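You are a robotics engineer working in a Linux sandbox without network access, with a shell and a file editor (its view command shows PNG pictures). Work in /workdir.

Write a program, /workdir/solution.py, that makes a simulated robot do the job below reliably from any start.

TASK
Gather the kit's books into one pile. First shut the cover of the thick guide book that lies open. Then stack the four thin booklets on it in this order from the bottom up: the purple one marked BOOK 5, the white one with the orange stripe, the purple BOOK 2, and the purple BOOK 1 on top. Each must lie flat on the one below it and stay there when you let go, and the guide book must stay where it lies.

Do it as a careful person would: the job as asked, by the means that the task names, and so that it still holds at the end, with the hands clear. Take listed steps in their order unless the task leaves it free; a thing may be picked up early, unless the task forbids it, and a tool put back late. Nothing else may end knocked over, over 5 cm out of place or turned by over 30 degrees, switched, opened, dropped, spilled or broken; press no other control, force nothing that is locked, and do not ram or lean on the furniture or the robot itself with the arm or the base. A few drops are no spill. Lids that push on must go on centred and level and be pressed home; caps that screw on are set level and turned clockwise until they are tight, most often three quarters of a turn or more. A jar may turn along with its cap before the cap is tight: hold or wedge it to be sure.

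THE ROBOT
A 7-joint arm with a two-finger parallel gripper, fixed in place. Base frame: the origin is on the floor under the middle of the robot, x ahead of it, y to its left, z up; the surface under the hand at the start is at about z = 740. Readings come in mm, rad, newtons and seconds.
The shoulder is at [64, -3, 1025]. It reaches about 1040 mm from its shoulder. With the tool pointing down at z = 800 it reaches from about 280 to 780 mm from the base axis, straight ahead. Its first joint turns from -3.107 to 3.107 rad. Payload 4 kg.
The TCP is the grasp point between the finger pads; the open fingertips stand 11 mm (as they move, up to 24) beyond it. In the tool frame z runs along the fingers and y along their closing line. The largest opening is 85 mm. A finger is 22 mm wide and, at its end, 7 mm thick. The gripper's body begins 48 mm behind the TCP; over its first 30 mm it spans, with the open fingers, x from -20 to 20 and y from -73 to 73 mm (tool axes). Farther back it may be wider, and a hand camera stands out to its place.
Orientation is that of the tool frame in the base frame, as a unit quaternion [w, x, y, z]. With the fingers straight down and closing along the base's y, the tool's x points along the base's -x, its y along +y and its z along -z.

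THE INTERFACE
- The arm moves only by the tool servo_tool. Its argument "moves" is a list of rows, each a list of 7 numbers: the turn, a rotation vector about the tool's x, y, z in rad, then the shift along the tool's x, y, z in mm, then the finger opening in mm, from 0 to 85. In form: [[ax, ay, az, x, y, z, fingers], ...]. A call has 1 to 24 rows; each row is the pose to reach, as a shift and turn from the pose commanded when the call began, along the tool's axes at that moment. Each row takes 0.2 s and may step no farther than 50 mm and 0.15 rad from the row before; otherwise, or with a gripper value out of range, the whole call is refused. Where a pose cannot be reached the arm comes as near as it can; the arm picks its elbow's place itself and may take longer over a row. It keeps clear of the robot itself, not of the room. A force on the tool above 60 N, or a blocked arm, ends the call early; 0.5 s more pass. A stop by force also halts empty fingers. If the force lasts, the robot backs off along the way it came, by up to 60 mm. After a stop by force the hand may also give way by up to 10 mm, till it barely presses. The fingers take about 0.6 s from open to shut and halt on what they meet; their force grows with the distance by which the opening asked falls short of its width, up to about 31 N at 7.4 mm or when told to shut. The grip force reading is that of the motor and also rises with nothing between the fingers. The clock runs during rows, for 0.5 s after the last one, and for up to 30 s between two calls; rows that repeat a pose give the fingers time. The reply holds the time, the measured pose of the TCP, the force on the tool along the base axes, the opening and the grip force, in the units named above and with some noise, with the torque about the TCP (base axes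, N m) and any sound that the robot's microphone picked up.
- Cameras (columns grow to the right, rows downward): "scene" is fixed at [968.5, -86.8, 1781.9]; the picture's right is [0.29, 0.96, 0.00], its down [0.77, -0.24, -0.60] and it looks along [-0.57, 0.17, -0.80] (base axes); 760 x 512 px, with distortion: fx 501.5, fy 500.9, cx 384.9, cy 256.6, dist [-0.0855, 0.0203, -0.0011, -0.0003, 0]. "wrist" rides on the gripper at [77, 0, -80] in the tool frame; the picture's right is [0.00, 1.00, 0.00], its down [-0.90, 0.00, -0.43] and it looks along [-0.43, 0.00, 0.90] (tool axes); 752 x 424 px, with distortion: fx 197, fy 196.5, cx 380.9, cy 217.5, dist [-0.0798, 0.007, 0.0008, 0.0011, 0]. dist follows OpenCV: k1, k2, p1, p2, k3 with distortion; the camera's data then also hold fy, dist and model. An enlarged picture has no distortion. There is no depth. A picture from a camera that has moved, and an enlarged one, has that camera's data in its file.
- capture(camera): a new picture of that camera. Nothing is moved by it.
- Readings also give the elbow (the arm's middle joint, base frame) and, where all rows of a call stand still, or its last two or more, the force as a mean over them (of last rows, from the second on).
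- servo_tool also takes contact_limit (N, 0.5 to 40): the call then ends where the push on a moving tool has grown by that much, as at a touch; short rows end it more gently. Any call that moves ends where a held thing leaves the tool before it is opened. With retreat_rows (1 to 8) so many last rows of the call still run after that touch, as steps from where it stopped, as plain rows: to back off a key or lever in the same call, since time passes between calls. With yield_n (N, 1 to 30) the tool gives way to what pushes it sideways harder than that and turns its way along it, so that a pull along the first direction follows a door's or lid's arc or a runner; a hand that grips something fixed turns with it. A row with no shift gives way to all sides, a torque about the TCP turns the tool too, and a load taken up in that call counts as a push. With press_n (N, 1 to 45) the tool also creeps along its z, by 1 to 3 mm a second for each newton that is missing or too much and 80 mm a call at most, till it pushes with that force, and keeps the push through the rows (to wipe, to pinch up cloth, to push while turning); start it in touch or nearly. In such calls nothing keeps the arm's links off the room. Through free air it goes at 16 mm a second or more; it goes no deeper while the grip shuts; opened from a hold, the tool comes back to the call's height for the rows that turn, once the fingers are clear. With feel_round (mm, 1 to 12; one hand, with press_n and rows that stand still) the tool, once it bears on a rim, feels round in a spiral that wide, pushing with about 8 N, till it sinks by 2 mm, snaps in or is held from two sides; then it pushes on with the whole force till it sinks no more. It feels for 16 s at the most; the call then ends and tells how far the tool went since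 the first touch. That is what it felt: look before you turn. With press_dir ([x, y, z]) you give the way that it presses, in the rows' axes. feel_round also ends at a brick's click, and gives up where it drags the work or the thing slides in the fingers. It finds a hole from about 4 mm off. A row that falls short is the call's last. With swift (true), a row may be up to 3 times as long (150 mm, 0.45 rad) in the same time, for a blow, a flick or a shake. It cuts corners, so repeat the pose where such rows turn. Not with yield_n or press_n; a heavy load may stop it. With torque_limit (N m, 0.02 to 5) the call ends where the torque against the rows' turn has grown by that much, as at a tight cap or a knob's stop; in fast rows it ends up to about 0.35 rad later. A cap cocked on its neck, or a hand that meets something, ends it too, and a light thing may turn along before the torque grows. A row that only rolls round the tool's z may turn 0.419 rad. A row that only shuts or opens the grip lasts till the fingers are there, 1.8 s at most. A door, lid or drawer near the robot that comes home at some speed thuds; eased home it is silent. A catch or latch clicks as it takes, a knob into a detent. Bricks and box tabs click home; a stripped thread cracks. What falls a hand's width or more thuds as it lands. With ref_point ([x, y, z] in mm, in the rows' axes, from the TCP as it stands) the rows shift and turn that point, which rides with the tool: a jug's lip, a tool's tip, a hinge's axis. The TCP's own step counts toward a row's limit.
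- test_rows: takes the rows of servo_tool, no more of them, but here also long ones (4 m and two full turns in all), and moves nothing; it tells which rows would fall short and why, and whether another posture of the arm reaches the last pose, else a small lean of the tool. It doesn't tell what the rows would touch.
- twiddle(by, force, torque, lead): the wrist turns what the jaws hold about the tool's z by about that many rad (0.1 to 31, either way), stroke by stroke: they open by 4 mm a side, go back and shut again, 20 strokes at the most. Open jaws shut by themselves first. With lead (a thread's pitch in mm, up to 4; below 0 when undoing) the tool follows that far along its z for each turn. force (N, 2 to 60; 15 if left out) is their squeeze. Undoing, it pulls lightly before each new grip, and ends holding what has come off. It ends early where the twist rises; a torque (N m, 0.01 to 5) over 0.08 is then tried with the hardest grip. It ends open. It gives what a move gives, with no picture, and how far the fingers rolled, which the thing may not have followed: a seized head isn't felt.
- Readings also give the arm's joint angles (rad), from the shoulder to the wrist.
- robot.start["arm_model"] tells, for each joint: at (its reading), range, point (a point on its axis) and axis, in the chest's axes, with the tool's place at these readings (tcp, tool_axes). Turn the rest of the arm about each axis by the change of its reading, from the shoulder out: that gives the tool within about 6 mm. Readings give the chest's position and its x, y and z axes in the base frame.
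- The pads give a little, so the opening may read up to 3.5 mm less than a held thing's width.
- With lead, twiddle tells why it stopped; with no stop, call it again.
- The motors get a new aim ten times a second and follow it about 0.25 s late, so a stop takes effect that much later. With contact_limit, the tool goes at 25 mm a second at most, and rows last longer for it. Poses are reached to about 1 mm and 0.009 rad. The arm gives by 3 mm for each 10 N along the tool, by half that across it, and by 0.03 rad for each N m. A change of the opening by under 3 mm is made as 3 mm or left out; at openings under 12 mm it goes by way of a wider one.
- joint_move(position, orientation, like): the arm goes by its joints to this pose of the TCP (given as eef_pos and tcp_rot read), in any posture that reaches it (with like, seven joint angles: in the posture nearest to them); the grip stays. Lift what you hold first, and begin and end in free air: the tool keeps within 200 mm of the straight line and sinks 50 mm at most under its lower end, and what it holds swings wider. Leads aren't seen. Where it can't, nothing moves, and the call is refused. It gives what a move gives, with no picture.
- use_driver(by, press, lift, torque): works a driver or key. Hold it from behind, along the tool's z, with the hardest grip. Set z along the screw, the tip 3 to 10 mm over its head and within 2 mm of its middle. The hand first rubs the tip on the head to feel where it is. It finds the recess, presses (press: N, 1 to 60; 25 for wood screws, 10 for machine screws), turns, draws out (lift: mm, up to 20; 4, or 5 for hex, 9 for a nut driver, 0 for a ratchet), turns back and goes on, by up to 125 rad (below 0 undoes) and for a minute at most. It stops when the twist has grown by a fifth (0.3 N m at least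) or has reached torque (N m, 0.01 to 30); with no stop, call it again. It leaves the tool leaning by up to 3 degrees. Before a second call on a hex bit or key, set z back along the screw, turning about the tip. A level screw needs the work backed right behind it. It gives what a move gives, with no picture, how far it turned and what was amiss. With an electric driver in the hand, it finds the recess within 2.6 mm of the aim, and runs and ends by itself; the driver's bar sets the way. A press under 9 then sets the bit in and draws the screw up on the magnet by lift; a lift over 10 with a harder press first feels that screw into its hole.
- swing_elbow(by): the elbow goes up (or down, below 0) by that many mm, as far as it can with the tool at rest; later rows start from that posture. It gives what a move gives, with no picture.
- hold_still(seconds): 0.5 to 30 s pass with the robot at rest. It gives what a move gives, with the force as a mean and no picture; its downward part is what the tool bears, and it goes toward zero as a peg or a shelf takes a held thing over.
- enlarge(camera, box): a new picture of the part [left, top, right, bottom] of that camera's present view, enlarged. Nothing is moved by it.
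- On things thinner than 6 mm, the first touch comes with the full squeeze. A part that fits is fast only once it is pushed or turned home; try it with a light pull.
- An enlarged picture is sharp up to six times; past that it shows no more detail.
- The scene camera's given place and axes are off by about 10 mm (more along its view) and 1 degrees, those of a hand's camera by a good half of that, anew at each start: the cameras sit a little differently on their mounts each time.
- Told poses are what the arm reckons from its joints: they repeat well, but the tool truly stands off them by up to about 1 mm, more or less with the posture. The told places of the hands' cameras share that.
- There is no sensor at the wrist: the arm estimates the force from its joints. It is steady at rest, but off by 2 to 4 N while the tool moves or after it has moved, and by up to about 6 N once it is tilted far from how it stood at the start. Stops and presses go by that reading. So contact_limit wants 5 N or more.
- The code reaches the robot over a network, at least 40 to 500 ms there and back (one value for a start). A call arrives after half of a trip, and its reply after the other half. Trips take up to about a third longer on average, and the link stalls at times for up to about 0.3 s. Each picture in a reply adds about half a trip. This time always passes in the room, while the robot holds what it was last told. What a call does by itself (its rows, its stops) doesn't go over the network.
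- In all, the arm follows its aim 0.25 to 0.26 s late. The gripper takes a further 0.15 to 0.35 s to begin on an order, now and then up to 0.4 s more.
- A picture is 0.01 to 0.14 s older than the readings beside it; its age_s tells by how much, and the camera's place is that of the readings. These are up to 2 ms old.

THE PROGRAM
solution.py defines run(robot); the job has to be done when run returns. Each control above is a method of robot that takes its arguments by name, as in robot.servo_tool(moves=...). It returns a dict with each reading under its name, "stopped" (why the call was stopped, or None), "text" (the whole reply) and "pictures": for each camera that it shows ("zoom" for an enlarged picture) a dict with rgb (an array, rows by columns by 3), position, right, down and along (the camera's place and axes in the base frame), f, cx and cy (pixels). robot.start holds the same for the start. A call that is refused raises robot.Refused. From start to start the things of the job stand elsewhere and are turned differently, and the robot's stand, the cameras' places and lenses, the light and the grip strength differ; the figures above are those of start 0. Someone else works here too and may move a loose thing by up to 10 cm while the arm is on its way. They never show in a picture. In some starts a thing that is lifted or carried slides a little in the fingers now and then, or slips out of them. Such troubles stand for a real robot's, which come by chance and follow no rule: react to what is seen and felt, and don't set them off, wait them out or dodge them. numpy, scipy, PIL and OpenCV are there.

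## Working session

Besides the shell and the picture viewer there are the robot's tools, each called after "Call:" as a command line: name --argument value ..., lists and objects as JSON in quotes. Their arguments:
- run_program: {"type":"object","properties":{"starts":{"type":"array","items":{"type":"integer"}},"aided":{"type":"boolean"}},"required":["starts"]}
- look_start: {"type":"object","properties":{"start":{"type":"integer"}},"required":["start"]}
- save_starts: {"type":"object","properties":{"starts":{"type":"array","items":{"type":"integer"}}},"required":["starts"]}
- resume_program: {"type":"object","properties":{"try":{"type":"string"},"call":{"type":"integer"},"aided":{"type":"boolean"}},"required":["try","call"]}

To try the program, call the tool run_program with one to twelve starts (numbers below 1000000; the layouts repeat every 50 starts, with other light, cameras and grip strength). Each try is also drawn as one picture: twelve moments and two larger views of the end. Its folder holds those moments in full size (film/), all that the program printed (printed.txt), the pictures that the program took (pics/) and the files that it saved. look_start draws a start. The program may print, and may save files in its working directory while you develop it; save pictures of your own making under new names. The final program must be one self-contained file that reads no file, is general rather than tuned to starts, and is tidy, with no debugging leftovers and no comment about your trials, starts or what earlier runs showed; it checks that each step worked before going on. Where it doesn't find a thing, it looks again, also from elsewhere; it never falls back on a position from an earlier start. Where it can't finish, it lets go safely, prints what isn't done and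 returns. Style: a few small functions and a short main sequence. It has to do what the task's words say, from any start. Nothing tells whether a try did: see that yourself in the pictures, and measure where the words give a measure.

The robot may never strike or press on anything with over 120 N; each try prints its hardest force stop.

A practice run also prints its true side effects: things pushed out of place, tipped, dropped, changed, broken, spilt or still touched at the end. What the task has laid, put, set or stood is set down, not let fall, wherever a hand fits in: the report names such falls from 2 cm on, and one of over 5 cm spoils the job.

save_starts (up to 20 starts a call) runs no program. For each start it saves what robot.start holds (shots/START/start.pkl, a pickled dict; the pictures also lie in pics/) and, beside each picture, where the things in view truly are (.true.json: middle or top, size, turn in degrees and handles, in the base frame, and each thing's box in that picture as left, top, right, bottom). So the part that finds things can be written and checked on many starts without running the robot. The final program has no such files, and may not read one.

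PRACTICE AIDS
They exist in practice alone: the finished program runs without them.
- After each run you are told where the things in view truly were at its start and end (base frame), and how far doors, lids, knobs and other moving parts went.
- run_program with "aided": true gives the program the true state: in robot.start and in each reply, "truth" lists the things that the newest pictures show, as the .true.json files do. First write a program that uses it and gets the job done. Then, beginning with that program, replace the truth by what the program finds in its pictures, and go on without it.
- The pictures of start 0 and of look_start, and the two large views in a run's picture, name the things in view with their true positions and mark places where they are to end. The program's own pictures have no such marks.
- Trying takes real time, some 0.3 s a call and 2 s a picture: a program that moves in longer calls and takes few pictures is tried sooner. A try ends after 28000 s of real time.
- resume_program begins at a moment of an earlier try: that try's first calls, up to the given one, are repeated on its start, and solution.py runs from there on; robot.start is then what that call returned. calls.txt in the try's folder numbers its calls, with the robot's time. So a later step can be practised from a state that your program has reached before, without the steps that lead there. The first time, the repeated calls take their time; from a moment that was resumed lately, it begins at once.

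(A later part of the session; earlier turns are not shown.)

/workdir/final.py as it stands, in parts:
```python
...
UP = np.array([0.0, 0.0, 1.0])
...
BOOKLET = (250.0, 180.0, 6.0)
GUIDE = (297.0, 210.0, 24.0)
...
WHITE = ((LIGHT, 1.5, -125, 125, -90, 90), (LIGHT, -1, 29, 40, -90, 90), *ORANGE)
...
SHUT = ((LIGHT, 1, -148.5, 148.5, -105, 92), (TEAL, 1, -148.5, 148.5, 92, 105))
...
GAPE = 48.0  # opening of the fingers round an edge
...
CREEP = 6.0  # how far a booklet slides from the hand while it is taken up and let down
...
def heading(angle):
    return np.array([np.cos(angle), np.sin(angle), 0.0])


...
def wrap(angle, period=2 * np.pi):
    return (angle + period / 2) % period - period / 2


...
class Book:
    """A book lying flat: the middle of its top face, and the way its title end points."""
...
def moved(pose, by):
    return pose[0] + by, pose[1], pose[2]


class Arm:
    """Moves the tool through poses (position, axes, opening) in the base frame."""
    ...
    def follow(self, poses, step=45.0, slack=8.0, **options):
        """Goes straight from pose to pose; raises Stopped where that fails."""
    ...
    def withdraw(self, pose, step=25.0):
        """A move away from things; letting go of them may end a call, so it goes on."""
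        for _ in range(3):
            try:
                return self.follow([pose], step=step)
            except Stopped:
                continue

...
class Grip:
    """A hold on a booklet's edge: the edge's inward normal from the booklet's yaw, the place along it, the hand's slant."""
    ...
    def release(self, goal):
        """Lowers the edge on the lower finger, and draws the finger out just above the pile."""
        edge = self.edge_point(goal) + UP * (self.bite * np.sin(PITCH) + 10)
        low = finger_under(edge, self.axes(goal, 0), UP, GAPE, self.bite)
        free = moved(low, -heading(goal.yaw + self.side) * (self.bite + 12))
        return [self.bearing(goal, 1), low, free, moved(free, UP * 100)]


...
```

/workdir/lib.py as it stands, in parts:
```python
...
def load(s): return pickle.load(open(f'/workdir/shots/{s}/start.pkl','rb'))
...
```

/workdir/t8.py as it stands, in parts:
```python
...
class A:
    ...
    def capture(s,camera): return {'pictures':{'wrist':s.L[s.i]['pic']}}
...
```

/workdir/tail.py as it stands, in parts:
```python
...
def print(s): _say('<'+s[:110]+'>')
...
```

Call:
run_program --starts '[302,307,309,314,325,330,334,329,311,320]'

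```text
start 302: the program ran to its end; ended at 401 s after 164 calls; force stops 0; side effects: none; picture: runs/067_start302/film.png
truly, at the start (base frame, mm): guide book cover middle [256.0, -237.0, 772.0], turned to 175.0 degrees (shut 0.0, open 175.0); plan booklet middle [468.0, 61.0, 743.0], turned 179.0 degrees; assembly guide book middle [466.0, -242.0, 751.0], turned -1.0 degrees; plan booklet middle [490.0, 340.0, 743.0], turned -90.0 degrees; plan booklet middle [490.0, 530.0, 743.0], turned -90.0 degrees; plan booklet middle [490.0, 720.0, 743.0], turned -90.0 degrees
truly, at the end (base frame, mm): guide book cover middle [466.0, -243.0, 763.0], turned to -0.0 degrees (shut 0.0, open 175.0); plan booklet middle [467.0, -242.0, 767.0], turned 91.0 degrees; assembly guide book middle [466.0, -243.0, 751.0], turned -1.0 degrees; plan booklet middle [465.0, -242.0, 773.0], turned 179.0 degrees; plan booklet middle [466.0, -244.0, 778.0], turned 179.0 degrees; plan booklet middle [468.0, -237.0, 784.0], turned 179.0 degrees; finished parts tray middle [720.0, -90.0, 754.0], turned -90.0 degrees
truly, parts that move: guide book cover turns from 0 (shut) to 175 (open) degrees: 175 at the start, -0 to 175 on the way, -0 at the end; plate cleaner spray trigger turns from 0 (shut) to 20 (open) degrees: -0 at the start, -0 to -0 on the way, -0 at the end; parts scale tare button slides from 0 (shut) to 2 (open) mm: -0 at the start, -0 to -0 on the way, -0 at the end
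UNFOLD n7 edge 381.6 err[ 2  5 -3] [-2 2 0] [0 -2 0] 
5: [-2 0 0] slide -41 -10 <BOOK 5: it has been moved> [70 -6 1] slide -112 0 [0 0 -2] lift a0 s-48 t-89 [2 -5 2^] 
t: [-2 0 0] slide -29 -90 [2 6 13] lift a19 s-20 t-103 [-2 -4 1^] 
2: [-2 -2 0] slide -29 -350 [-2 -2 2] lift a19 s-20 t-92 [0 -6 0^] 
1: [0 -2 0] slide -28 -540 [0 2 0] lift a0 s-20 t-91 [2 2 1^] <The guide is shut and the four booklets are stacked on it.> t399 elbow 1091 j3 1.6

start 307: the program ran to its end; ended at 392 s after 173 calls; force stops 0; side effects: none; picture: runs/067_start307/film.png
truly, at the start (base frame, mm): guide book cover middle [277.0, -320.0, 772.0], turned to 175.0 degrees (shut 0.0, open 175.0); plan booklet middle [494.0, 33.0, 743.0], turned -180.0 degrees; assembly guide book middle [482.0, -276.0, 751.0], turned 12.0 degrees; plan booklet middle [490.0, 290.0, 743.0], turned -90.0 degrees; plan booklet middle [490.0, 480.0, 743.0], turned -90.0 degrees; plan booklet middle [490.0, 670.0, 743.0], turned -90.0 degrees
truly, at the end (base frame, mm): guide book cover middle [482.0, -278.0, 763.0], turned to -0.0 degrees (shut 0.0, open 175.0); plan booklet middle [481.0, -282.0, 767.0], turned -165.0 degrees; assembly guide book middle [482.0, -278.0, 751.0], turned 13.0 degrees; plan booklet middle [480.0, -275.0, 773.0], turned -167.0 degrees; plan booklet middle [481.0, -279.0, 778.0], turned -167.0 degrees; plan booklet middle [482.0, -278.0, 784.0], turned -167.0 degrees; finished parts tray middle [720.0, -140.0, 754.0], turned -90.0 degrees; plate cleaner spray trigger middle [850.0, -190.0, 920.0], turned to -0.0 degrees (shut 0.0, open 20.0); sponge middle [715.0, 15.0, 756.0]
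truly, parts that move: guide book cover turns from 0 (shut) to 175 (open) degrees: 175 at the start, -0 to 175 on the way, -0 at the end; plate cleaner spray trigger turns from 0 (shut) to 20 (open) degrees: -0 at the start, -0 to -0 on the way, -0 at the end; parts scale tare button slides from 0 (shut) to 2 (open) mm: -0 at the start, -0 to -0 on the way, -0 at the end
UNFOLD ? n7 edge 383.9 err[ 1 -1 -5] [-2 -2 -1] <cover: it has been moved> [0 0 0] [0 -2 1] 
5: [2 2 0] slide -70 -10 [2 0 0] lift a-91 s48 t13 [4 2 2^] 
t: [0 0 0] slide -30 -40 [0 -2 2] lift a19 s-5 t-79 [0 -2 1^] 
2: [0 -2 0] slide -30 -230 [2 2 0] lift a0 s-5 t-77 [2 -6 1^] 
1: [0 -2 0] slide -30 -420 [6 14 -5] lift a-37 s-20 t-73 [0 10 1^] NUDGE 1 -16 -1 [3 -15 -0^] <The guide is shut and the four booklets are stacked on it.> t391 elbow 1049 j3 1.6

start 309: the program ran to its end; ended at 397 s after 161 calls; force stops 0; side effects: none; picture: runs/067_start309/film.png
truly, at the start (base frame, mm): guide book cover middle [500.0, -530.0, 772.0], turned to 175.0 degrees (shut 0.0, open 175.0); plan booklet middle [478.0, -14.0, 743.0], turned 179.0 degrees; assembly guide book middle [500.0, -320.0, 751.0], turned 90.0 degrees; plan booklet middle [490.0, 240.0, 743.0], turned -90.0 degrees; plan booklet middle [490.0, 430.0, 743.0], turned -90.0 degrees; plan booklet middle [490.0, 620.0, 743.0], turned -90.0 degrees
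truly, at the end (base frame, mm): guide book cover middle [500.0, -320.0, 763.0], turned to -0.0 degrees (shut 0.0, open 175.0); plan booklet middle [503.0, -325.0, 767.0], turned 91.0 degrees; assembly guide book middle [500.0, -320.0, 751.0], turned 90.0 degrees; plan booklet middle [495.0, -326.0, 773.0], turned -91.0 degrees; plan booklet middle [496.0, -323.0, 778.0], turned -91.0 degrees; plan booklet middle [499.0, -325.0, 784.0], turned -91.0 degrees; finished parts tray middle [720.0, -190.0, 754.0], turned -90.0 degrees; plate cleaner spray trigger middle [850.0, -240.0, 920.0], turned to -0.0 degrees (shut 0.0, open 20.0); sponge middle [715.0, -35.0, 756.0]
truly, parts that move: guide book cover turns from 0 (shut) to 175 (open) degrees: 175 at the start, -0 to 175 on the way, -0 at the end; plate cleaner spray trigger turns from 0 (shut) to 20 (open) degrees: -0 at the start, -0 to -0 on the way, -0 at the end; parts scale tare button slides from 0 (shut) to 2 (open) mm: -0 at the start, -0 to -0 on the way, -0 at the end; dryer dial turns from -45 (shut) to 45 (open) degrees: -45 at the start, -45 to -45 on the way, -45 at the end
UNFOLD n7 edge 379.4 err[-1  2  1] [-2 0 0] [2 0 0] 
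5: [0 0 0] slide -57 20 [-2 0 0] lift a30 s-48 t-89 UNFOLD [2 -10 1^] 
t: [2 0 0] slide -34 -350 [-2 4 5] lift a0 s35 t-5 [0 -5 -1^] 
2: [0 2 0] slide -34 -540 [3 4 -1] lift a-19 s35 t1 [0 -2 -1^] 
1: [0 2 0] slide -34 -730 [4 2 -3] lift a0 s48 t3 [3 -4 -1^] <The guide is shut and the four booklets are stacked on it.> t396 elbow 1028 j3 2.0

start 314: the program ran to its end; ended at 401 s after 165 calls; force stops 0; side effects: none; picture: runs/067_start314/film.png
truly, at the start (base frame, mm): guide book cover middle [500.0, -480.0, 772.0], turned to 175.0 degrees (shut 0.0, open 175.0); plan booklet middle [529.0, 1.0, 743.0], turned -178.0 degrees; assembly guide book middle [500.0, -270.0, 751.0], turned 90.0 degrees; plan booklet middle [490.0, 290.0, 743.0], turned -90.0 degrees; plan booklet middle [490.0, 480.0, 743.0], turned -90.0 degrees; plan booklet middle [490.0, 670.0, 743.0], turned -90.0 degrees
truly, at the end (base frame, mm): guide book cover middle [500.0, -270.0, 763.0], turned to -0.0 degrees (shut 0.0, open 175.0); plan booklet middle [504.0, -275.0, 767.0], turned 90.0 degrees; assembly guide book middle [500.0, -270.0, 751.0], turned 90.0 degrees; plan booklet middle [502.0, -274.0, 773.0], turned -91.0 degrees; plan booklet middle [501.0, -274.0, 778.0], turned -92.0 degrees; plan booklet middle [498.0, -272.0, 784.0], turned -91.0 degrees; finished parts tray middle [720.0, -140.0, 754.0], turned -90.0 degrees; plate cleaner spray trigger middle [850.0, -190.0, 920.0], turned to -0.0 degrees (shut 0.0, open 20.0); sponge middle [715.0, 15.0, 756.0]
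truly, parts that move: guide book cover turns from 0 (shut) to 175 (open) degrees: 175 at the start, -0 to 175 on the way, -0 at the end; plate cleaner spray trigger turns from 0 (shut) to 20 (open) degrees: -0 at the start, -0 to -0 on the way, -0 at the end; foot block jaw slides from 0 (shut) to 3 (open) mm: 3 at the start, 3 to 3 on the way, 3 at the end; parts scale tare button slides from 0 (shut) to 2 (open) mm: -0 at the start, -0 to -0 on the way, -0 at the end; orange pulley bearing slides from 0 (shut) to 6 (open) mm: 0 at the start, 0 to 0 on the way, 0 at the end
UNFOLD ? n7 edge 379.1 err[-3  8 -7] [0 0 0] [0 0 0] 
5: [0 0 0] slide -105 30 [0 2 2] lift a30 s-48 t-94 [2 -10 0^] 
t: [0 2 0] slide -33 -350 [0 6 -0] lift a-19 s48 t0 [6 -3 -1^] 
2: [0 0 0] slide -33 -540 [0 0 0] lift a0 s48 t0 [6 -2 -2^] 
1: [0 0 0] slide -33 -730 <BOOK 1: it has been moved> [25 -44 0] slide -58 -680 [-2 32 -2] lift a-56 s48 t2 [4 -2 0^] <The guide is shut and the four booklets are stacked on it.> t400 elbow 1020 j3 1.8

start 325: the program ran to its end; ended at 442 s after 173 calls; force stops 0; side effects: none; picture: runs/067_start325/film.png
truly, at the start (base frame, mm): guide book cover middle [400.0, -430.0, 772.0], turned to 175.0 degrees (shut 0.0, open 175.0); plan booklet middle [389.0, 100.0, 743.0], turned -86.0 degrees; assembly guide book middle [400.0, -220.0, 751.0], turned 90.0 degrees; plan booklet middle [390.0, 340.0, 743.0], turned -90.0 degrees; plan booklet middle [390.0, 530.0, 743.0], turned -90.0 degrees; plan booklet middle [390.0, 720.0, 743.0], turned -90.0 degrees
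truly, at the end (base frame, mm): guide book cover middle [400.0, -220.0, 763.0], turned to -0.0 degrees (shut 0.0, open 175.0); plan booklet middle [404.0, -223.0, 767.0], turned -90.0 degrees; assembly guide book middle [400.0, -220.0, 751.0], turned 90.0 degrees; plan booklet middle [404.0, -222.0, 773.0], turned -91.0 degrees; plan booklet middle [403.0, -221.0, 778.0], turned -90.0 degrees; plan booklet middle [403.0, -227.0, 784.0], turned -179.0 degrees; finished parts tray middle [620.0, -90.0, 754.0], turned -90.0 degrees; plate cleaner spray trigger middle [750.0, -140.0, 920.0], turned to -0.0 degrees (shut 0.0, open 20.0); sponge middle [615.0, 65.0, 756.0]
truly, parts that move: guide book cover turns from 0 (shut) to 175 (open) degrees: 175 at the start, -0 to 175 on the way, -0 at the end; plate cleaner spray trigger turns from 0 (shut) to 20 (open) degrees: -0 at the start, -0 to -0 on the way, -0 at the end; parts scale tare button slides from 0 (shut) to 2 (open) mm: -0 at the start, -0 to -0 on the way, -0 at the end
UNFOLD n7 edge 281.5 err[-4  0 15] [-2 0 0] [2 -2 0] 
5: [0 -2 0] slide -35 -100 [2 4 -0] lift a-56 s48 t-3 [8 -2 0^] 
t: [0 -2 0] slide -31 -350 [4 5 2] slide -6 0 [0 2 0] lift a-56 s48 t-2 [6 -2 0^] 
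2: [0 -0 0] slide -31 -540 [0 20 0] slide 0 -20 [0 -2 0] lift a-56 s48 t0 [8 0 0^] 
1: [2 -2 0] slide -32 -730 [2 12 -2] lift a56 s-48 t-88 [2 -12 0^] <The guide is shut and the four booklets are stacked on it.> t439 elbow 1104 j3 2.8

start 330: the program ran to its end; ended at 402 s after 167 calls; force stops 0; side effects: none; picture: runs/067_start330/film.png
truly, at the start (base frame, mm): guide book cover middle [400.0, -530.0, 772.0], turned to 175.0 degrees (shut 0.0, open 175.0); plan booklet middle [416.0, -55.0, 743.0], turned 13.0 degrees; assembly guide book middle [400.0, -320.0, 751.0], turned 90.0 degrees; plan booklet middle [390.0, 240.0, 743.0], turned -90.0 degrees; plan booklet middle [390.0, 430.0, 743.0], turned -90.0 degrees; plan booklet middle [390.0, 620.0, 743.0], turned -90.0 degrees
truly, at the end (base frame, mm): guide book cover middle [398.0, -325.0, 763.0], turned to -0.0 degrees (shut 0.0, open 175.0); plan booklet middle [402.0, -334.0, 767.0], turned -89.0 degrees; assembly guide book middle [398.0, -325.0, 751.0], turned 91.0 degrees; plan booklet middle [397.0, -324.0, 773.0], turned -91.0 degrees; plan booklet middle [405.0, -325.0, 778.0], turned -92.0 degrees; plan booklet middle [401.0, -324.0, 784.0], turned -90.0 degrees; finished parts tray middle [620.0, -190.0, 754.0], turned -90.0 degrees; sponge middle [615.0, -35.0, 756.0]
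truly, parts that move: guide book cover turns from 0 (shut) to 175 (open) degrees: 175 at the start, -0 to 175 on the way, -0 at the end; plate cleaner spray trigger turns from 0 (shut) to 20 (open) degrees: -0 at the start, -0 to -0 on the way, -0 at the end; parts scale tare button slides from 0 (shut) to 2 (open) mm: -0 at the start, -0 to -0 on the way, -0 at the end; inner tension plunger slides from 0 (shut) to 2 (open) mm: 0 at the start, 0 to 0 on the way, 0 at the end
UNFOLD n7 edge 277.2 err[-1 -5 15] [0 0 0] [0 -2 0] 
5: [2 0 0] NUDGE -96 -0 -13 [-95 -2 -17] slide -5 60 [0 0 0] lift a61 s-48 t-87 [2 -18 1^] 
t: [0 0 0] slide -35 -350 [0 0 0] lift a-19 s35 t0 [3 -2 -1^] 
2: [0 3 0] slide -35 -540 [-2 -2 0] lift a-19 s35 t0 [12 -4 -2^] 
1: [0 2 0] slide -35 -730 [3 0 0] lift a-19 s35 t0 [8 -2 0^] <The guide is shut and the four booklets are stacked on it.> t401 elbow 1097 j3 1.3

start 334: the program ran to its end; ended at 409 s after 165 calls; force stops 0; side effects: none; picture: runs/067_start334/film.png
truly, at the start (base frame, mm): guide book cover middle [400.0, -430.0, 772.0], turned to 175.0 degrees (shut 0.0, open 175.0); plan booklet middle [390.0, 40.0, 743.0], turned -90.0 degrees; assembly guide book middle [400.0, -220.0, 751.0], turned 90.0 degrees; plan booklet middle [374.0, 289.0, 743.0], turned 3.0 degrees; plan booklet middle [390.0, 530.0, 743.0], turned -90.0 degrees; plan booklet middle [390.0, 720.0, 743.0], turned -90.0 degrees
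truly, at the end (base frame, mm): guide book cover middle [400.0, -220.0, 763.0], turned to -0.0 degrees (shut 0.0, open 175.0); plan booklet middle [403.0, -230.0, 767.0], turned -90.0 degrees; assembly guide book middle [400.0, -220.0, 751.0], turned 90.0 degrees; plan booklet middle [404.0, -223.0, 773.0], turned -89.0 degrees; plan booklet middle [402.0, -221.0, 778.0], turned -90.0 degrees; plan booklet middle [409.0, -230.0, 784.0], turned -94.0 degrees; finished parts tray middle [620.0, -90.0, 754.0], turned -90.0 degrees; plate cleaner spray trigger middle [750.0, -140.0, 920.0], turned to -0.0 degrees (shut 0.0, open 20.0); sponge middle [615.0, 65.0, 756.0]
truly, parts that move: guide book cover turns from 0 (shut) to 175 (open) degrees: 175 at the start, -0 to 175 on the way, -0 at the end; plate cleaner spray trigger turns from 0 (shut) to 20 (open) degrees: -0 at the start, -0 to -0 on the way, -0 at the end; parts scale tare button slides from 0 (shut) to 2 (open) mm: -0 at the start, -0 to -0 on the way, -0 at the end; foot block jaw slides from 0 (shut) to 3 (open) mm: 3 at the start, 3 to 3 on the way, 3 at the end; orange pulley bearing slides from 0 (shut) to 6 (open) mm: 0 at the start, 0 to 0 on the way, 0 at the end
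UNFOLD n7 edge 280.4 err[-1 -5 -3] [0 0 0] [2 -2 0] 
5: [0 0 0] slide -30 -50 [2 2 0] lift a-56 s48 t0 [10 -4 -2^] 
t: [-2 0 0] slide -50 -10 [0 0 0] lift a0 s-48 t-92 [2 -8 2^] 
2: [-2 0 0] slide -30 -540 [4 12 0] lift a-56 s48 t0 [6 0 0^] 
1: [0 2 0] slide -32 -730 [-4 12 -1] slide 4 -10 [0 5 -1] lift a-56 s48 t2 [14 -8 -3^] <The guide is shut and the four booklets are stacked on it.> t407 elbow 1132 j3 1.2

start 329: the program ran to its end; ended at 401 s after 168 calls; force stops 1, the hardest at 60 N; side effects: none; picture: runs/067_start329/film.png
truly, at the start (base frame, mm): guide book cover middle [285.0, -522.0, 772.0], turned to 175.0 degrees (shut 0.0, open 175.0); plan booklet middle [490.0, -260.0, 743.0], turned -90.0 degrees; assembly guide book middle [490.0, -565.0, 751.0], turned -12.0 degrees; plan booklet middle [484.0, -12.0, 743.0], turned -173.0 degrees; plan booklet middle [490.0, 230.0, 743.0], turned -90.0 degrees; plan booklet middle [490.0, 420.0, 743.0], turned -90.0 degrees
truly, at the end (base frame, mm): guide book cover middle [490.0, -565.0, 763.0], turned to -0.0 degrees (shut 0.0, open 175.0); plan booklet middle [501.0, -566.0, 767.0], turned -102.0 degrees; assembly guide book middle [490.0, -565.0, 751.0], turned -12.0 degrees; plan booklet middle [485.0, -565.0, 773.0], turned 167.0 degrees; plan booklet middle [487.0, -572.0, 778.0], turned 167.0 degrees; plan booklet middle [492.0, -563.0, 784.0], turned 169.0 degrees; finished parts tray middle [720.0, -390.0, 754.0], turned -90.0 degrees; plate cleaner spray trigger middle [850.0, -440.0, 920.0], turned to -0.0 degrees (shut 0.0, open 20.0); sponge middle [715.0, -235.0, 756.0]
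truly, parts that move: guide book cover turns from 0 (shut) to 175 (open) degrees: 175 at the start, -0 to 175 on the way, -0 at the end; parts scale tare button slides from 0 (shut) to 2 (open) mm: -0 at the start, -0 to -0 on the way, -0 at the end; plate cleaner spray trigger turns from 0 (shut) to 20 (open) degrees: -0 at the start, -0 to -0 on the way, -0 at the end; foot block jaw slides from 0 (shut) to 3 (open) mm: 3 at the start, 3 to 3 on the way, 3 at the end; dryer dial turns from -45 (shut) to 45 (open) degrees: -45 at the start, -45 to -45 on the way, -45 at the end
UNFOLD ? n7 edge 378.4 err[-3 11 -3] [0 2 0] [0 0 0] 
5: [0 0 0] slide -34 -30 [0 2 0] lift a0 s5 t-12 [18 -2 0^] 
t: [0 0 0] slide -63 -240 [10 175 -3] slide -10 -180 <white booklet: stopped in row 9: the force on the tool passed its limit at 60 N (the readings are from after t> [-8 -42 0] lift a0 s35 t-16 [2 0 -0^] 
2: [0 0 0] slide -34 -40 [2 2 0] lift a0 s-20 t-102 [-4 -13 -2^] 
1: [0 0 0] slide -34 -230 [-2 5 0] lift a0 s-20 t-102 [0 -4 0^] <The guide is shut and the four booklets are stacked on it.> t399 elbow 1079 j3 1.3

start 311: the program ran to its end; ended at 406 s after 159 calls; force stops 0; side effects: none; picture: runs/067_start311/film.png
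truly, at the start (base frame, mm): guide book cover middle [450.0, -430.0, 772.0], turned to 175.0 degrees (shut 0.0, open 175.0); plan booklet middle [437.0, 15.0, 743.0], turned -82.0 degrees; assembly guide book middle [450.0, -220.0, 751.0], turned 90.0 degrees; plan booklet middle [441.0, 260.0, 743.0], turned 101.0 degrees; plan booklet middle [440.0, 530.0, 743.0], turned -90.0 degrees; plan booklet middle [440.0, 720.0, 743.0], turned -90.0 degrees
truly, at the end (base frame, mm): guide book cover middle [450.0, -220.0, 763.0], turned to -0.0 degrees (shut 0.0, open 175.0); plan booklet middle [444.0, -223.0, 767.0], turned -90.0 degrees; assembly guide book middle [450.0, -220.0, 751.0], turned 90.0 degrees; plan booklet middle [460.0, -226.0, 773.0], turned 89.0 degrees; plan booklet middle [449.0, -225.0, 778.0], turned -90.0 degrees; plan booklet middle [450.0, -222.0, 784.0], turned -89.0 degrees; finished parts tray middle [670.0, -90.0, 754.0], turned -90.0 degrees; plate cleaner spray trigger middle [800.0, -140.0, 920.0], turned to -0.0 degrees (shut 0.0, open 20.0); sponge middle [665.0, 65.0, 756.0]
truly, parts that move: guide book cover turns from 0 (shut) to 175 (open) degrees: 175 at the start, -0 to 175 on the way, -0 at the end; plate cleaner spray trigger turns from 0 (shut) to 20 (open) degrees: -0 at the start, -0 to -0 on the way, -0 at the end; foot block jaw slides from 0 (shut) to 3 (open) mm: 3 at the start, 3 to 3 on the way, 3 at the end; parts scale tare button slides from 0 (shut) to 2 (open) mm: -0 at the start, -0 to -0 on the way, -0 at the end
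UNFOLD ? n7 edge 327.7 err[-1 -7 -6] [0 0 0] [0 -2 0] 
5: [0 2 0] slide -37 -10 [2 0 -0] lift a-37 s48 t-7 [0 -2 0^] 
t: [0 2 0] slide -44 -250 [0 10 -2] lift a-37 s48 t-9 [17 -5 -1^] 
2: [0 4 0] slide -36 -540 [-2 5 -1] lift a-56 s48 t1 [5 -4 0^] 
1: [0 4 0] slide -36 -730 [-2 3 -2] lift a-56 s48 t2 [8 0 0^] <The guide is shut and the four booklets are stacked on it.> t404 elbow 1120 j3 2.0

start 320: the program ran to its end; ended at 398 s after 173 calls; force stops 0; side effects: none; picture: runs/067_start320/film.png
truly, at the start (base frame, mm): guide book cover middle [450.0, -480.0, 772.0], turned to 175.0 degrees (shut 0.0, open 175.0); plan booklet middle [461.0, 16.0, 743.0], turned -180.0 degrees; assembly guide book middle [450.0, -270.0, 751.0], turned 90.0 degrees; plan booklet middle [440.0, 290.0, 743.0], turned -90.0 degrees; plan booklet middle [440.0, 480.0, 743.0], turned -90.0 degrees; plan booklet middle [440.0, 670.0, 743.0], turned -90.0 degrees; short steel rod middle [616.0, 175.0, 745.0], turned -55.0 degrees; large steel nut middle [627.0, 355.0, 747.0], turned -53.0 degrees
truly, at the end (base frame, mm): guide book cover middle [450.0, -270.0, 763.0], turned to -0.0 degrees (shut 0.0, open 175.0); plan booklet middle [458.0, -270.0, 767.0], turned 90.0 degrees; assembly guide book middle [450.0, -270.0, 751.0], turned 90.0 degrees; plan booklet middle [455.0, -269.0, 773.0], turned -92.0 degrees; plan booklet middle [449.0, -272.0, 778.0], turned -92.0 degrees; plan booklet middle [445.0, -275.0, 784.0], turned -92.0 degrees; finished parts tray middle [670.0, -140.0, 754.0], turned -90.0 degrees; plate cleaner spray trigger middle [800.0, -190.0, 920.0], turned to -0.0 degrees (shut 0.0, open 20.0); sponge middle [665.0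, 15.0, 756.0]
truly, parts that move: guide book cover turns from 0 (shut) to 175 (open) degrees: 175 at the start, -0 to 175 on the way, -0 at the end; plate cleaner spray trigger turns from 0 (shut) to 20 (open) degrees: -0 at the start, -0 to -0 on the way, -0 at the end; parts scale tare button slides from 0 (shut) to 2 (open) mm: -0 at the start, -0 to -0 on the way, -0 at the end; foot block jaw slides from 0 (shut) to 3 (open) mm: 3 at the start, 3 to 3 on the way, 3 at the end
UNFOLD n7 edge 327.9 err[-1 -3 -9] [0 -2 0] [2 0 0] 
5: [0 -3 0] slide -91 30 [4 0 0] lift a30 s-48 t-90 [0 -7 2^] 
t: [0 0 0] slide -34 -350 [0 2 0] lift a-19 s48 t0 [-32 -8 -3^] NUDGE 38 8 3 [35 6 3^] 
2: [2 0 0] slide -36 -540 [2 -2 0] lift a-19 s48 t0 [-32 -7 -3^] NUDGE 38 7 3 [35 5 2^] 
1: [2 0 0] slide -36 -730 [3 18 -2] lift a-37 s48 t2 [0 -5 -2^] <The guide is shut and the four booklets are stacked on it.> t396 elbow 1064 j3 2.2
```

```bash
cd /workdir && cat runs/067_start329/printed.txt | head -20; python - <<'E'
import pickle, numpy as np
np.set_printoptions(precision=1,suppress=True,linewidth=200)
J=pickle.load(open('runs/067_start329/joints.pkl','rb'))
for i,j in enumerate(J):
    if j[6] and '60' in j[6]:
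        for k in range(i-12,i+4):
            j=J[k]; print(k,j[0],round(j[1],1),j[2],j[3][:,2].round(2),np.array(j[4]),j[5],j[6],j[7],j[8])
E
ls runs/067_start329 runs/067_start329/film
```

```text
UNFOLD ? n7 edge 378.4 err[-3 11 -3] [0 2 0] [0 0 0] 
5: [0 0 0] slide -34 -30 [0 2 0] lift a0 s5 t-12 [18 -2 0^] 
t: [0 0 0] slide -63 -240 [10 175 -3] slide -10 -180 <white booklet: stopped in row 9: the force on the tool passed its limit at 60 N (the readings are from after t> [-8 -42 0] lift a0 s35 t-16 [2 0 -0^] 
2: [0 0 0] slide -34 -40 [2 2 0] lift a0 s-20 t-102 [-4 -13 -2^] 
1: [0 0 0] slide -34 -230 [-2 5 0] lift a0 s-20 t-102 [0 -4 0^] <The guide is shut and the four booklets are stacked on it.> t399 elbow 1079 j3 1.3
41 travel<view_from 173.4 [ 442.7 -506.5  983.8] [ 0.1 -0.2 -1. ] [-0.6  0.7  0.7  1.2 -0.5  1.2  0.3] [294.9, -156.9, 1335.9] None 85.3 [-0.4, 1.4, 1.0]
42 travel<view_from 174.8 [ 438.1 -505.9  984.3] [ 0.1 -0.2 -1. ] [-0.6  0.7  0.7  1.2 -0.5  1.2  0.3] [293.1, -158.9, 1337.1] None 85.3 [1.0, 0.7, 0.0]
43 travel<view_from 180.6 [420.3 -10.5 987.2] [ 0.2 -0.  -1. ] [ 0.5  0.1  0.5  2.  -0.1  0.9  0.1] [91.2, 9.0, 1444.1] None 85.3 [1.5, -0.1, 0.3]
44 travel<feel_top 185.3 [483.6 -12.9 860. ] [ 0. -0. -1.] [ 0.3  0.5  0.5  1.9 -0.3  0.8  0.3] [267.0, 58.1, 1387.0] None 0.0 [0.3, 1.1, 1.0]
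45 feel_top<drag 186.4 [482.8 -13.2 781.9] [-0.  0. -1.] [ 0.2  0.7  0.4  1.9 -0.4  0.6  0.4] [319.8, 53.0, 1350.9] None 0.0 [0.1, 1.0, 1.0]
46 touch_down<feel_top 188.2 [483.2 -13.1 769.9] [-0.  0. -1.] [ 0.2  0.7  0.4  1.9 -0.4  0.6  0.4] [329.2, 50.9, 1345.0] stopped in row 6: the force on the tool changed by as much as was asked; the commanded pose now lies on the row's line, as far along as the tool got 0.0 [-0.9, -0.4, 0.6]
47 drag<slide 191.7 [ 421.  -252.9  764.5] [-0.  0. -1.] [-0.4  0.7  0.3  1.9 -0.4  0.6  0.9] [315.0, -119.9, 1337.9] None 0.0 [0.0, 1.3, 0.9]
48 withdraw<rise 193.1 [ 420.1 -252.7  855.4] [-0.  0. -1.] [-0.4  0.6  0.4  1.8 -0.3  0.8  0.8] [266.0, -85.0, 1382.0] None 0.0 [0.0, 0.7, -0.1]
49 travel<view_from 195.6 [ 369.8 -217.5  986.4] [ 0.1 -0.1 -1. ] [-0.1  0.1  0.6  2.  -0.1  0.9  0.1] [113.0, -13.0, 1442.1] None 85.0 [0.5, 0.8, -0.4]
50 travel<feel_top 199.9 [430.4 -77.3 860.3] [ 0. -0. -1.] [ 0.1  0.4  0.4  2.  -0.2  0.7  0.2] [238.9, 4.9, 1405.9] None 0.0 [-0.1, 0.7, 1.6]
51 feel_top<drag 201.0 [430.7 -77.5 781.6] [-0.  0. -1.] [-0.   0.6  0.3  2.1 -0.3  0.5  0.3] [301.0, -10.0, 1368.9] None 0.0 [0.8, 1.2, 1.3]
52 touch_down<feel_top 202.8 [431.1 -78.3 769.9] [ 0. -0. -1.] [-0.   0.6  0.2  2.1 -0.3  0.5  0.3] [311.0, -14.0, 1361.9] stopped in row 6: the force on the tool changed by as much as was asked; the commanded pose now lies on the row's line, as far along as the tool got 0.0 [0.2, 1.4, 1.6]
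53 drag<slide 205.7 [ 424.3 -124.6  769.9] [ 0.  0. -1.] [-0.2  0.6  0.2  2.1 -0.3  0.5  0.4] [307.2, -51.9, 1361.0] stopped in row 9: the force on the tool passed its limit at 60 N (the readings are from after the stop); the commanded pose is now the measured one 0.0 [-0.6, 0.4, 0.6]
54 withdraw<rise 207.1 [ 423.3 -124.4  861.2] [ 0.  0. -1.] [-0.1  0.4  0.3  2.  -0.2  0.7  0.3] [238.1, -25.9, 1404.9] None 0.0 [0.1, -0.1, 0.6]
55 travel<view_from 209.1 [369.5 -66.1 986.8] [ 0.2 -0.  -1. ] [ 0.1 -0.   0.3  2.1  0.   0.9  0. ] [48.1, -7.2, 1444.9] None 85.3 [-0.2, 1.6, -0.1]
56 travel<take 217.3 [305.6 -68.9 889.9] [ 0.1  0.6 -0.8] [-0.3  0.4  0.7  2.2 -0.7  1.2 -0.7] [226.0, -66.0, 1405.9] None 85.3 [-0.3, -0.1, 1.5]
runs/067_start329:
calls.txt
film
film.png
joints.pkl
log.pkl
pics
printed.txt
solution.py

runs/067_start329/film:
00_0s.png
01_21s.png
02_63s.png
03_89s.png
04_109s.png
05_131s.png
06_171s.png
07_203s.png
08_244s.png
09_291s.png
10_342s.png
11_401s.png
```

View /workdir/runs/067_start329/film.png

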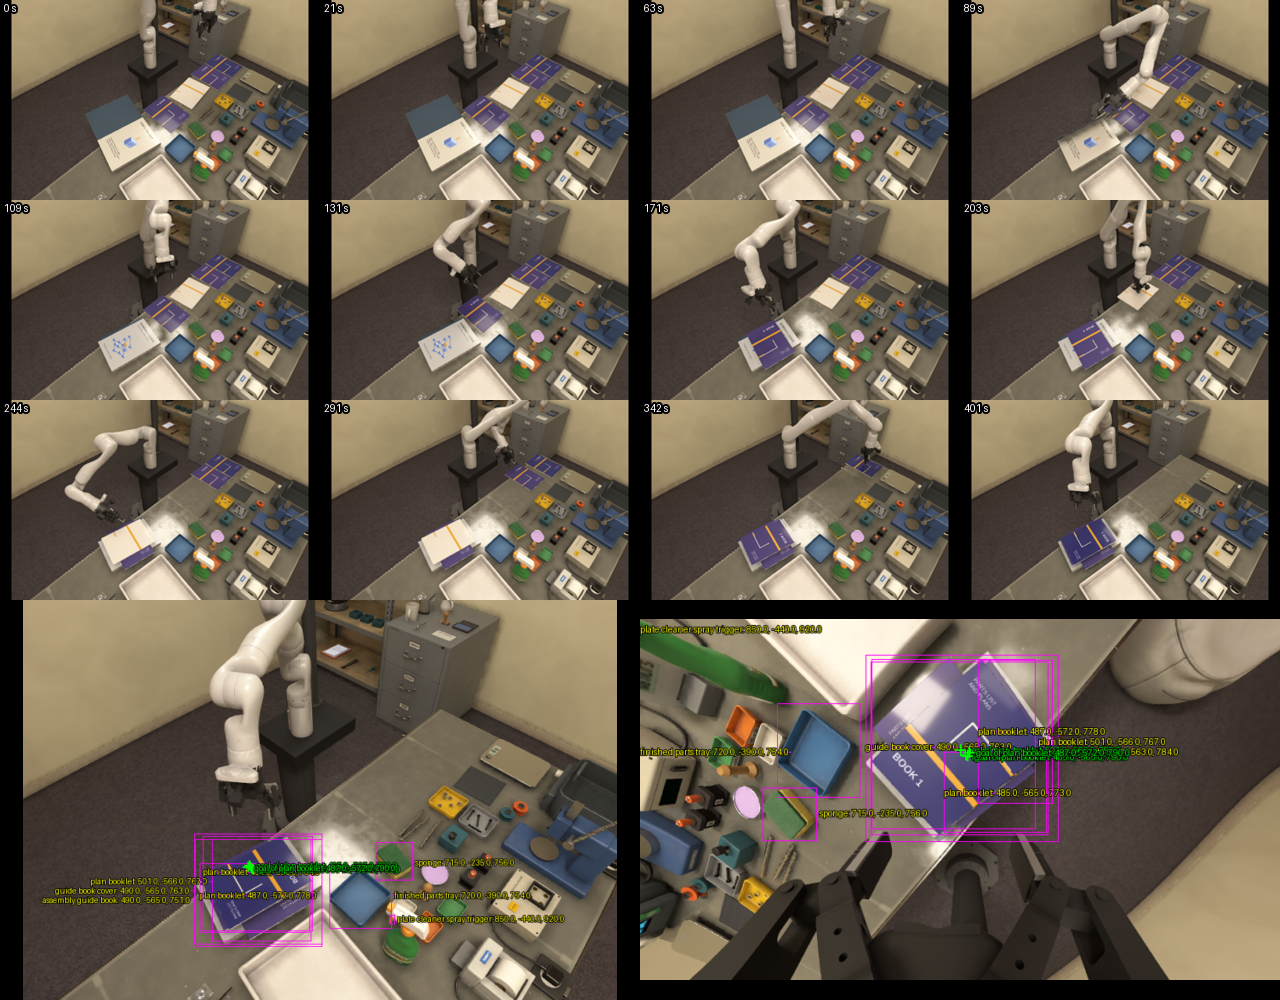

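```bash
cd /workdir && python - <<'E'
import pickle, numpy as np
np.set_printoptions(precision=1,suppress=True,linewidth=220)
J=pickle.load(open('runs/067_start320/joints.pkl','rb'))
for k,j in enumerate(J):
    if 'lay' in j[0] or 'take' in j[0] or 'lift' in j[0]:
        print(k,j[0],round(j[1],1),j[2],j[3][:,2].round(2),(j[6] or '')[:60],j[7],j[8])
E
cat mkbench.py; grep -h "lift" runs/*start*20/printed.txt runs/*start*70/printed.txt | head -40
```

```text
28 travel<take 131.4 [261.   50.5 890.9] [ 0.  -0.6 -0.8]  85.3 [0.6, -0.5, -1.0]
29 travel<take 135.8 [275.5  85.1 875.6] [ 0.6 -0.6 -0.5]  85.3 [0.1, -0.4, 0.7]
30 take<lift_over 136.9 [275.7  85.7 784.3] [ 0.6 -0.6 -0.5]  85.3 [1.0, -0.3, 0.7]
31 take<lift_over 139.0 [310.2  46.4 754.4] [ 0.6 -0.7 -0.5]  85.3 [-0.4, 1.7, 0.3]
32 take<lift_over 141.8 [310.5  61.3 793.6] [ 0.6 -0.7 -0.2]  85.3 [-0.2, 0.5, 0.4]
33 take<lift_over 143.8 [310.5  61.4 793.8] [ 0.6 -0.7 -0.2]  6.1 [0.7, -0.1, 2.4]
34 lift_over<g 148.7 [ 473.8 -193.   871.7] [-0.8 -0.6 -0.2]  5.8 [0.3, -0.6, -3.9]
35 lay<lift_over 151.1 [ 473.9 -191.7  820.1] [-0.7 -0.6 -0.2]  5.8 [1.1, 0.4, 0.3]
36 lay<lift_over 154.2 [ 473.3 -192.4  819.6] [-0.7 -0.6 -0.2]  49.0 [0.9, -0.1, -0.7]
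37 withdraw<lay 155.6 [ 465.7 -187.7  805.4] [-0.7 -0.6 -0.5]  49.0 [0.2, 0.7, -1.3]
38 withdraw<lay 157.5 [ 465.6 -147.2  805. ] [-0.6 -0.6 -0.5]  48.2 [0.0, -1.8, -2.0]
39 withdraw<lay 159.1 [ 465.3 -146.1  906. ] [-0.6 -0.6 -0.5]  48.2 [0.6, 0.1, -1.5]
50 travel<take 195.7 [257.7 -60.3 883.3] [ 0.   0.6 -0.8]  85.0 [2.0, 1.1, -0.9]
51 travel<take 200.0 [272.5 -86.8 875.2] [ 0.6  0.6 -0.5]  85.0 [1.9, -0.3, -0.3]
52 take<lift_over 201.2 [271.3 -86.8 783.2] [ 0.6  0.6 -0.5]  85.0 [0.8, 1.3, 0.8]
53 take<lift_over 203.1 [306.  -48.3 755.1] [ 0.6  0.6 -0.5]  85.0 [1.6, 1.1, 0.3]
54 take<lift_over 205.8 [310.9 -62.4 814.5] [ 0.6  0.8 -0.2]  85.0 [0.3, 0.4, -0.2]
55 take<lift_over 207.8 [310.8 -62.4 815.1] [ 0.6  0.7 -0.2]  6.1 [0.9, 0.8, 0.2]
56 lift_over<g 211.4 [ 339.3 -282.   903.2] [ 0.6  0.7 -0.2]  6.1 [0.7, 1.0, -0.6]
57 lay<lift_over 213.9 [ 338.3 -283.1  847.9] [ 0.6  0.7 -0.2]  6.1 [0.8, 0.3, 0.3]
58 lay<lift_over 217.1 [ 339.4 -283.8  847.9] [ 0.6  0.7 -0.2]  49.0 [0.4, 1.3, 0.2]
59 withdraw<lay 218.7 [ 331.8 -274.8  811. ] [ 0.6  0.7 -0.5]  49.0 [0.0, 0.8, -0.1]
60 withdraw<lay 220.7 [ 290.7 -274.8  811.6] [ 0.6  0.6 -0.5]  49.0 [0.6, 0.3, -1.5]
61 withdraw<lay 222.0 [ 290.1 -274.3  911.9] [ 0.6  0.6 -0.5]  48.2 [1.3, 1.0, -1.0]
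78 travel<take 274.9 [258.4 -60.5 884.1] [ 0.1  0.6 -0.8]  85.3 [2.6, 0.0, -0.4]
79 travel<take 279.3 [273.7 -90.3 874.5] [ 0.6  0.6 -0.5]  85.3 [0.2, 0.4, 0.7]
80 take<lift_over 280.3 [273.8 -89.5 784.7] [ 0.6  0.7 -0.5]  85.3 [1.4, 0.8, 0.8]
81 take<lift_over 282.2 [308.3 -50.5 754.7] [ 0.6  0.6 -0.5]  85.3 [0.4, 0.3, -0.1]
82 take<lift_over 285.0 [310.5 -65.8 814.7] [ 0.6  0.7 -0.2]  85.3 [0.5, 0.9, -1.6]
83 take<lift_over 287.1 [310.7 -65.6 815.1] [ 0.6  0.7 -0.2]  6.1 [1.1, 0.9, -1.0]
84 lift_over<g 290.9 [ 340.8 -282.9  910.1] [ 0.6  0.7 -0.2]  6.1 [0.4, 2.1, -0.9]
85 lay<lift_over 293.5 [ 339.1 -282.9  854.1] [ 0.6  0.7 -0.2]  5.8 [0.3, 0.4, -0.4]
86 lay<lift_over 295.7 [ 337.8 -283.3  853.3] [ 0.6  0.7 -0.2]  47.9 [0.7, 0.2, 0.5]
87 withdraw<lay 297.2 [ 332.9 -274.7  817.4] [ 0.6  0.6 -0.5]  47.9 [0.3, 1.0, -0.7]
88 withdraw<lay 299.4 [ 290.1 -274.9  816.8] [ 0.6  0.6 -0.5]  47.9 [2.4, 0.8, -0.8]
89 withdraw<lay 301.0 [ 290.6 -275.5  918. ] [ 0.6  0.6 -0.5]  47.9 [0.0, 0.3, -0.1]
107 travel<take 360.1 [256.6 -55.5 880.5] [ 0.1  0.6 -0.8]  85.0 [0.2, 0.4, -0.4]
108 travel<take 364.1 [273.4 -83.8 875.1] [ 0.6  0.6 -0.5]  85.0 [1.3, 1.2, -0.5]
109 take<lift_over 365.2 [272.5 -83.8 784.6] [ 0.6  0.6 -0.5]  85.0 [-0.2, -0.2, 1.2]
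110 take<lift_over 367.4 [309.9 -47.4 754.8] [ 0.6  0.6 -0.5]  85.0 [0.5, 1.6, 0.3]
111 take<lift_over 370.2 [311.3 -60.1 814.9] [ 0.7  0.7 -0.2]  85.3 [-0.9, 0.9, 0.0]
112 take<lift_over 372.1 [311.4 -60.  815.3] [ 0.7  0.7 -0.2]  6.1 [0.1, 1.1, 0.3]
113 lift_over<g 375.9 [ 339.3 -301.7  914.5] [ 0.6  0.7 -0.2]  5.8 [1.5, 1.2, -0.2]
114 lay<lift_over 378.5 [ 339.6 -301.3  859.9] [ 0.6  0.7 -0.2]  5.8 [1.5, 1.9, 1.0]
115 lay<lift_over 380.7 [ 338.9 -302.4  859.8] [ 0.6  0.7 -0.2]  48.2 [1.8, 2.1, 0.0]
116 withdraw<lay 382.3 [ 331.7 -293.2  823.8] [ 0.6  0.6 -0.5]  48.2 [1.0, 0.6, -0.4]
117 withdraw<lay 384.3 [ 290.9 -293.8  823.2] [ 0.6  0.6 -0.5]  48.2 [0.9, 1.0, -0.1]
118 withdraw<lay 385.7 [ 290.6 -293.9  923.3] [ 0.6  0.6 -0.5]  47.9 [0.3, 2.0, -1.3]
import sys,pickle,re,numpy as np
run,name,along,slant,bite=sys.argv[1:6]
L,_=pickle.load(open(f'runs/{run}/log.pkl','rb'))
F=[e for e in L if 'found' in e]
g=[e for e in F if e['found']['name']=='guide'][-1]['found']
e=[e for e in F if e['found']['name'].endswith(name) and e['found']['centre'][2]<750][-1]; b=e['found']
calls=[l.split() for l in open(f'runs/{run}/calls.txt') if re.match(r'\d+ ',l)]
call=[c[0] for c in calls if float(c[1])<=e['t']+0.05][-1]
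k='5t21'.index(name)
src=open('final.py').read()
src=re.sub(r'^BITE = [0-9.]+','BITE = '+bite,src,flags=re.M)
src+=f'''

def run(robot):
    arm=Arm(robot); arm.opening=85.
    pile=Book('guide',GUIDE,SHUT,np.array([{g['centre'][0]},{g['centre'][1]}, {764.+6*k}]),{g['yaw']})
    book=Book('b',BOOKLET,WHITE,np.array({b['centre'].tolist()}),{b['yaw']})
    side=wrap(-book.yaw) - wrap(-book.yaw, np.pi / 2)
    yaw=book.yaw+wrap(pile.yaw - book.yaw, np.pi / 2)-np.pi/2*({slant}<0)
    grip=Grip(side,{along},np.radians({slant})); goal=replace(book,centre=pile.centre+UP*6-heading(yaw+side)*CREEP,yaw=yaw)
    H=book.half(book.yaw+side); at=[book.centre]; nn=[book.yaw+side]
    def shot(s):
        r=robot.capture(camera='scene')
        t=min([t for t in r.get('truth',[]) if t['name']=='plan booklet'],key=lambda t:np.linalg.norm(t['centre']-at[0]))
        c=np.array(t['centre']); tip=arm.p+arm.R[:,2]*fingertip(arm.reply['width'])
        n=heading(nn[0]+wrap(np.radians(t['yaw'])-nn[0],np.pi/2)); d=c-tip; l=np.cross(UP,n); o=''
        if s in('under','t.3','t1'):
            tl=np.arcsin((c[2]-743)/H); e=c-H*(n*np.cos(tl)-UP*np.sin(tl))-UP*3; low=tip-arm.R[:,1]*np.sign(arm.R[2,1])*arm.reply['width']/2
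            e=e+((low-e)@arm.R[:,0])/(l@arm.R[:,0])*l
            o=' LB %.1f gap %.1f'%((low-e)@arm.R[:,2],(e-low)@arm.R[:,1]*np.sign(arm.R[2,1]))
        elif s!='end': o='bite %.1f slope %.1f'%((H-np.hypot(d@n,d[2]))/np.cos(grip.slant),np.degrees(np.arctan2(-d[2],d@n)))
        print(s,arm.reply['width'],arm.reply['grip_force'],c,t['yaw'],o,'creep %.0f'%((c-at[0])@n))
    hover, before, under = grip.approach(book)
    arm.travel(hover); arm.follow([before])
    arm.follow([under], step=12.0); shot('under')
    P=[grip.bearing(book, t, 85.0) for t in np.linspace(0, 1, 11)]
    arm.follow(P, step=12.0); shot('t1')
    arm.follow([(arm.p, arm.R, 0.0)] * 3); shot('shut')
    way=grip.carry(book,goal)
    arm.follow(way,step=30.); at[0]=goal.centre+UP*70; nn[0]=goal.yaw+side; shot('over')
    lay(arm,grip,goal); at[0]=goal.centre; shot('end')
'''
open('solution.py','w').write(src); print(run,'call',call)
5: [0 -3 0] slide -86 10 [0 0 0] lift a46 s-48 t-90 [3 -14 2^] 
t: [0 0 0] slide -29 -350 [0 0 0] lift a-28 s48 t0 [8 2 0^] 
2: [0 0 0] slide -29 -540 [-2 28 -2] lift a-56 s48 t2 [4 2 0^] 
1: [0 0 0] slide -29 -730 [5 268 -2] slideR -4 -260 [-2 0 0] lift a-28 s48 t2 [12 0 0^] <The guide is shut and the four booklets are stacked on it.> t411
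5: [0 -3 0] slide -91 30 [4 0 0] lift a30 s-48 t-90 [0 -7 2^] 
t: [0 0 0] slide -34 -350 [0 2 0] lift a-19 s48 t0 [-32 -8 -3^] NUDGE 38 8 3 [35 6 3^] 
2: [2 0 0] slide -36 -540 [2 -2 0] lift a-19 s48 t0 [-32 -7 -3^] NUDGE 38 7 3 [35 5 2^] 
1: [2 0 0] slide -36 -730 [3 18 -2] lift a-37 s48 t2 [0 -5 -2^] <The guide is shut and the four booklets are stacked on it.> t396 elbow 1064 j3 2.2grep: runs/*start*70/printed.txt: No such file or directory
```

```bash
cd /workdir && grep -n "" runs/067_start320/calls.txt | sed -n 75,100p | cut -c1-150; python - <<'E'
import pickle, numpy as np
L,_=pickle.load(open('runs/067_start320/log.pkl','rb'))
for e in L:
    if 'found' in e: print(round(e['t'],1), e['found']['name'], e['found']['centre'].round(1), round(np.degrees(e['found']['yaw']),1))
E
```

```text
75:75 187.6 s capture
76:76 195.7 s servo_tool
77:77 200.0 s servo_tool
78:78 201.2 s servo_tool
79:79 201.2 s capture
80:80 203.1 s servo_tool
81:81 205.8 s servo_tool
82:82 207.8 s servo_tool
83:83 211.4 s servo_tool
84:84 213.9 s servo_tool
85:85 217.1 s servo_tool
86:86 218.7 s servo_tool
87:87 220.7 s servo_tool
88:88 222.0 s servo_tool
89:89 227.4 s servo_tool
90:90 231.6 s servo_tool
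91:91 231.6 s capture
92:92 232.8 s servo_tool
93:93 232.8 s capture
94:94 235.5 s servo_tool
95:95 236.5 s servo_tool
96:96 238.1 s servo_tool
97:97 238.2 s capture
98:98 240.4 s servo_tool
99:99 241.8 s servo_tool
100:100 243.7 s servo_tool
69.5 guide [ 448.5 -271.2  762. ] -180.0
103.7 guide [ 450.  -271.2  762. ] -180.0
108.2 BOOK 5 [461.5  15.3 746. ] 90.0
122.8 BOOK 5 [374.4  45.3 746. ] 90.0
167.1 BOOK 5 [ 450.  -272.2  770. ] 1.5
172.4 white booklet [440.  290.3 746. ] -180.0
187.6 white booklet [405.9 -58.2 746. ] -180.0
232.8 white booklet [ 412.5 -279.7  776. ] 177.0
243.7 white booklet [ 447.5 -274.2  776. ] -180.0
249.8 BOOK 2 [441.5 480.3 746. ] -180.0
266.8 BOOK 2 [407.4 -61.2 746. ] -180.0
311.9 BOOK 2 [ 412.  -278.2  782. ] 177.0
323.2 BOOK 2 [ 447.  -273.2  782. ] 178.5
332.2 BOOK 1 [441.5 670.4 746. ] -180.0
351.3 BOOK 1 [408.9 -41.6 746. ] 178.0
396.5 BOOK 1 [ 444.  -276.2  788. ] 178.0
```

```bash
cd /workdir && cat > bench2.py <<'E'


def run(robot):
    arm=Arm(robot); arm.opening=0.
    pile=Book('guide',GUIDE,SHUT,np.array([450,-271.2,770.]),np.pi)
    book=Book('b',BOOKLET,WHITE,np.array([405.9,-58.2,746.]),np.pi)
    side=wrap(-book.yaw) - wrap(-book.yaw, np.pi / 2)
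    yaw=book.yaw
    grip=Grip(side,-56/3,np.radians(48)); goal=replace(book,centre=pile.centre+UP*6-heading(yaw+side)*CREEP,yaw=yaw)
    def shot(s):
        r=robot.capture(camera='wrist')
        T=[t for t in r.get('truth',[]) if t['name']=='plan booklet' and t['centre'][2]>769]
        print(s,arm.p.round(1),arm.reply['width'],[(t['centre'],t['yaw']) for t in T])
    opened, low, free, above = grip.release(goal)
    shot('down')
    arm.follow([(*opened[:2], opening) for opening in (12, 20, 28, 36, 42, GAPE, GAPE)]); shot('open')
    arm.withdraw(low, step=8.0); shot('low')
    arm.withdraw(free, step=6.0); shot('free')
    for k in range(4):
        arm.withdraw(moved(free,UP*25*(k+1))); shot('up')
E
cat final.py bench2.py > solution.py
```

```text
(no output)
```

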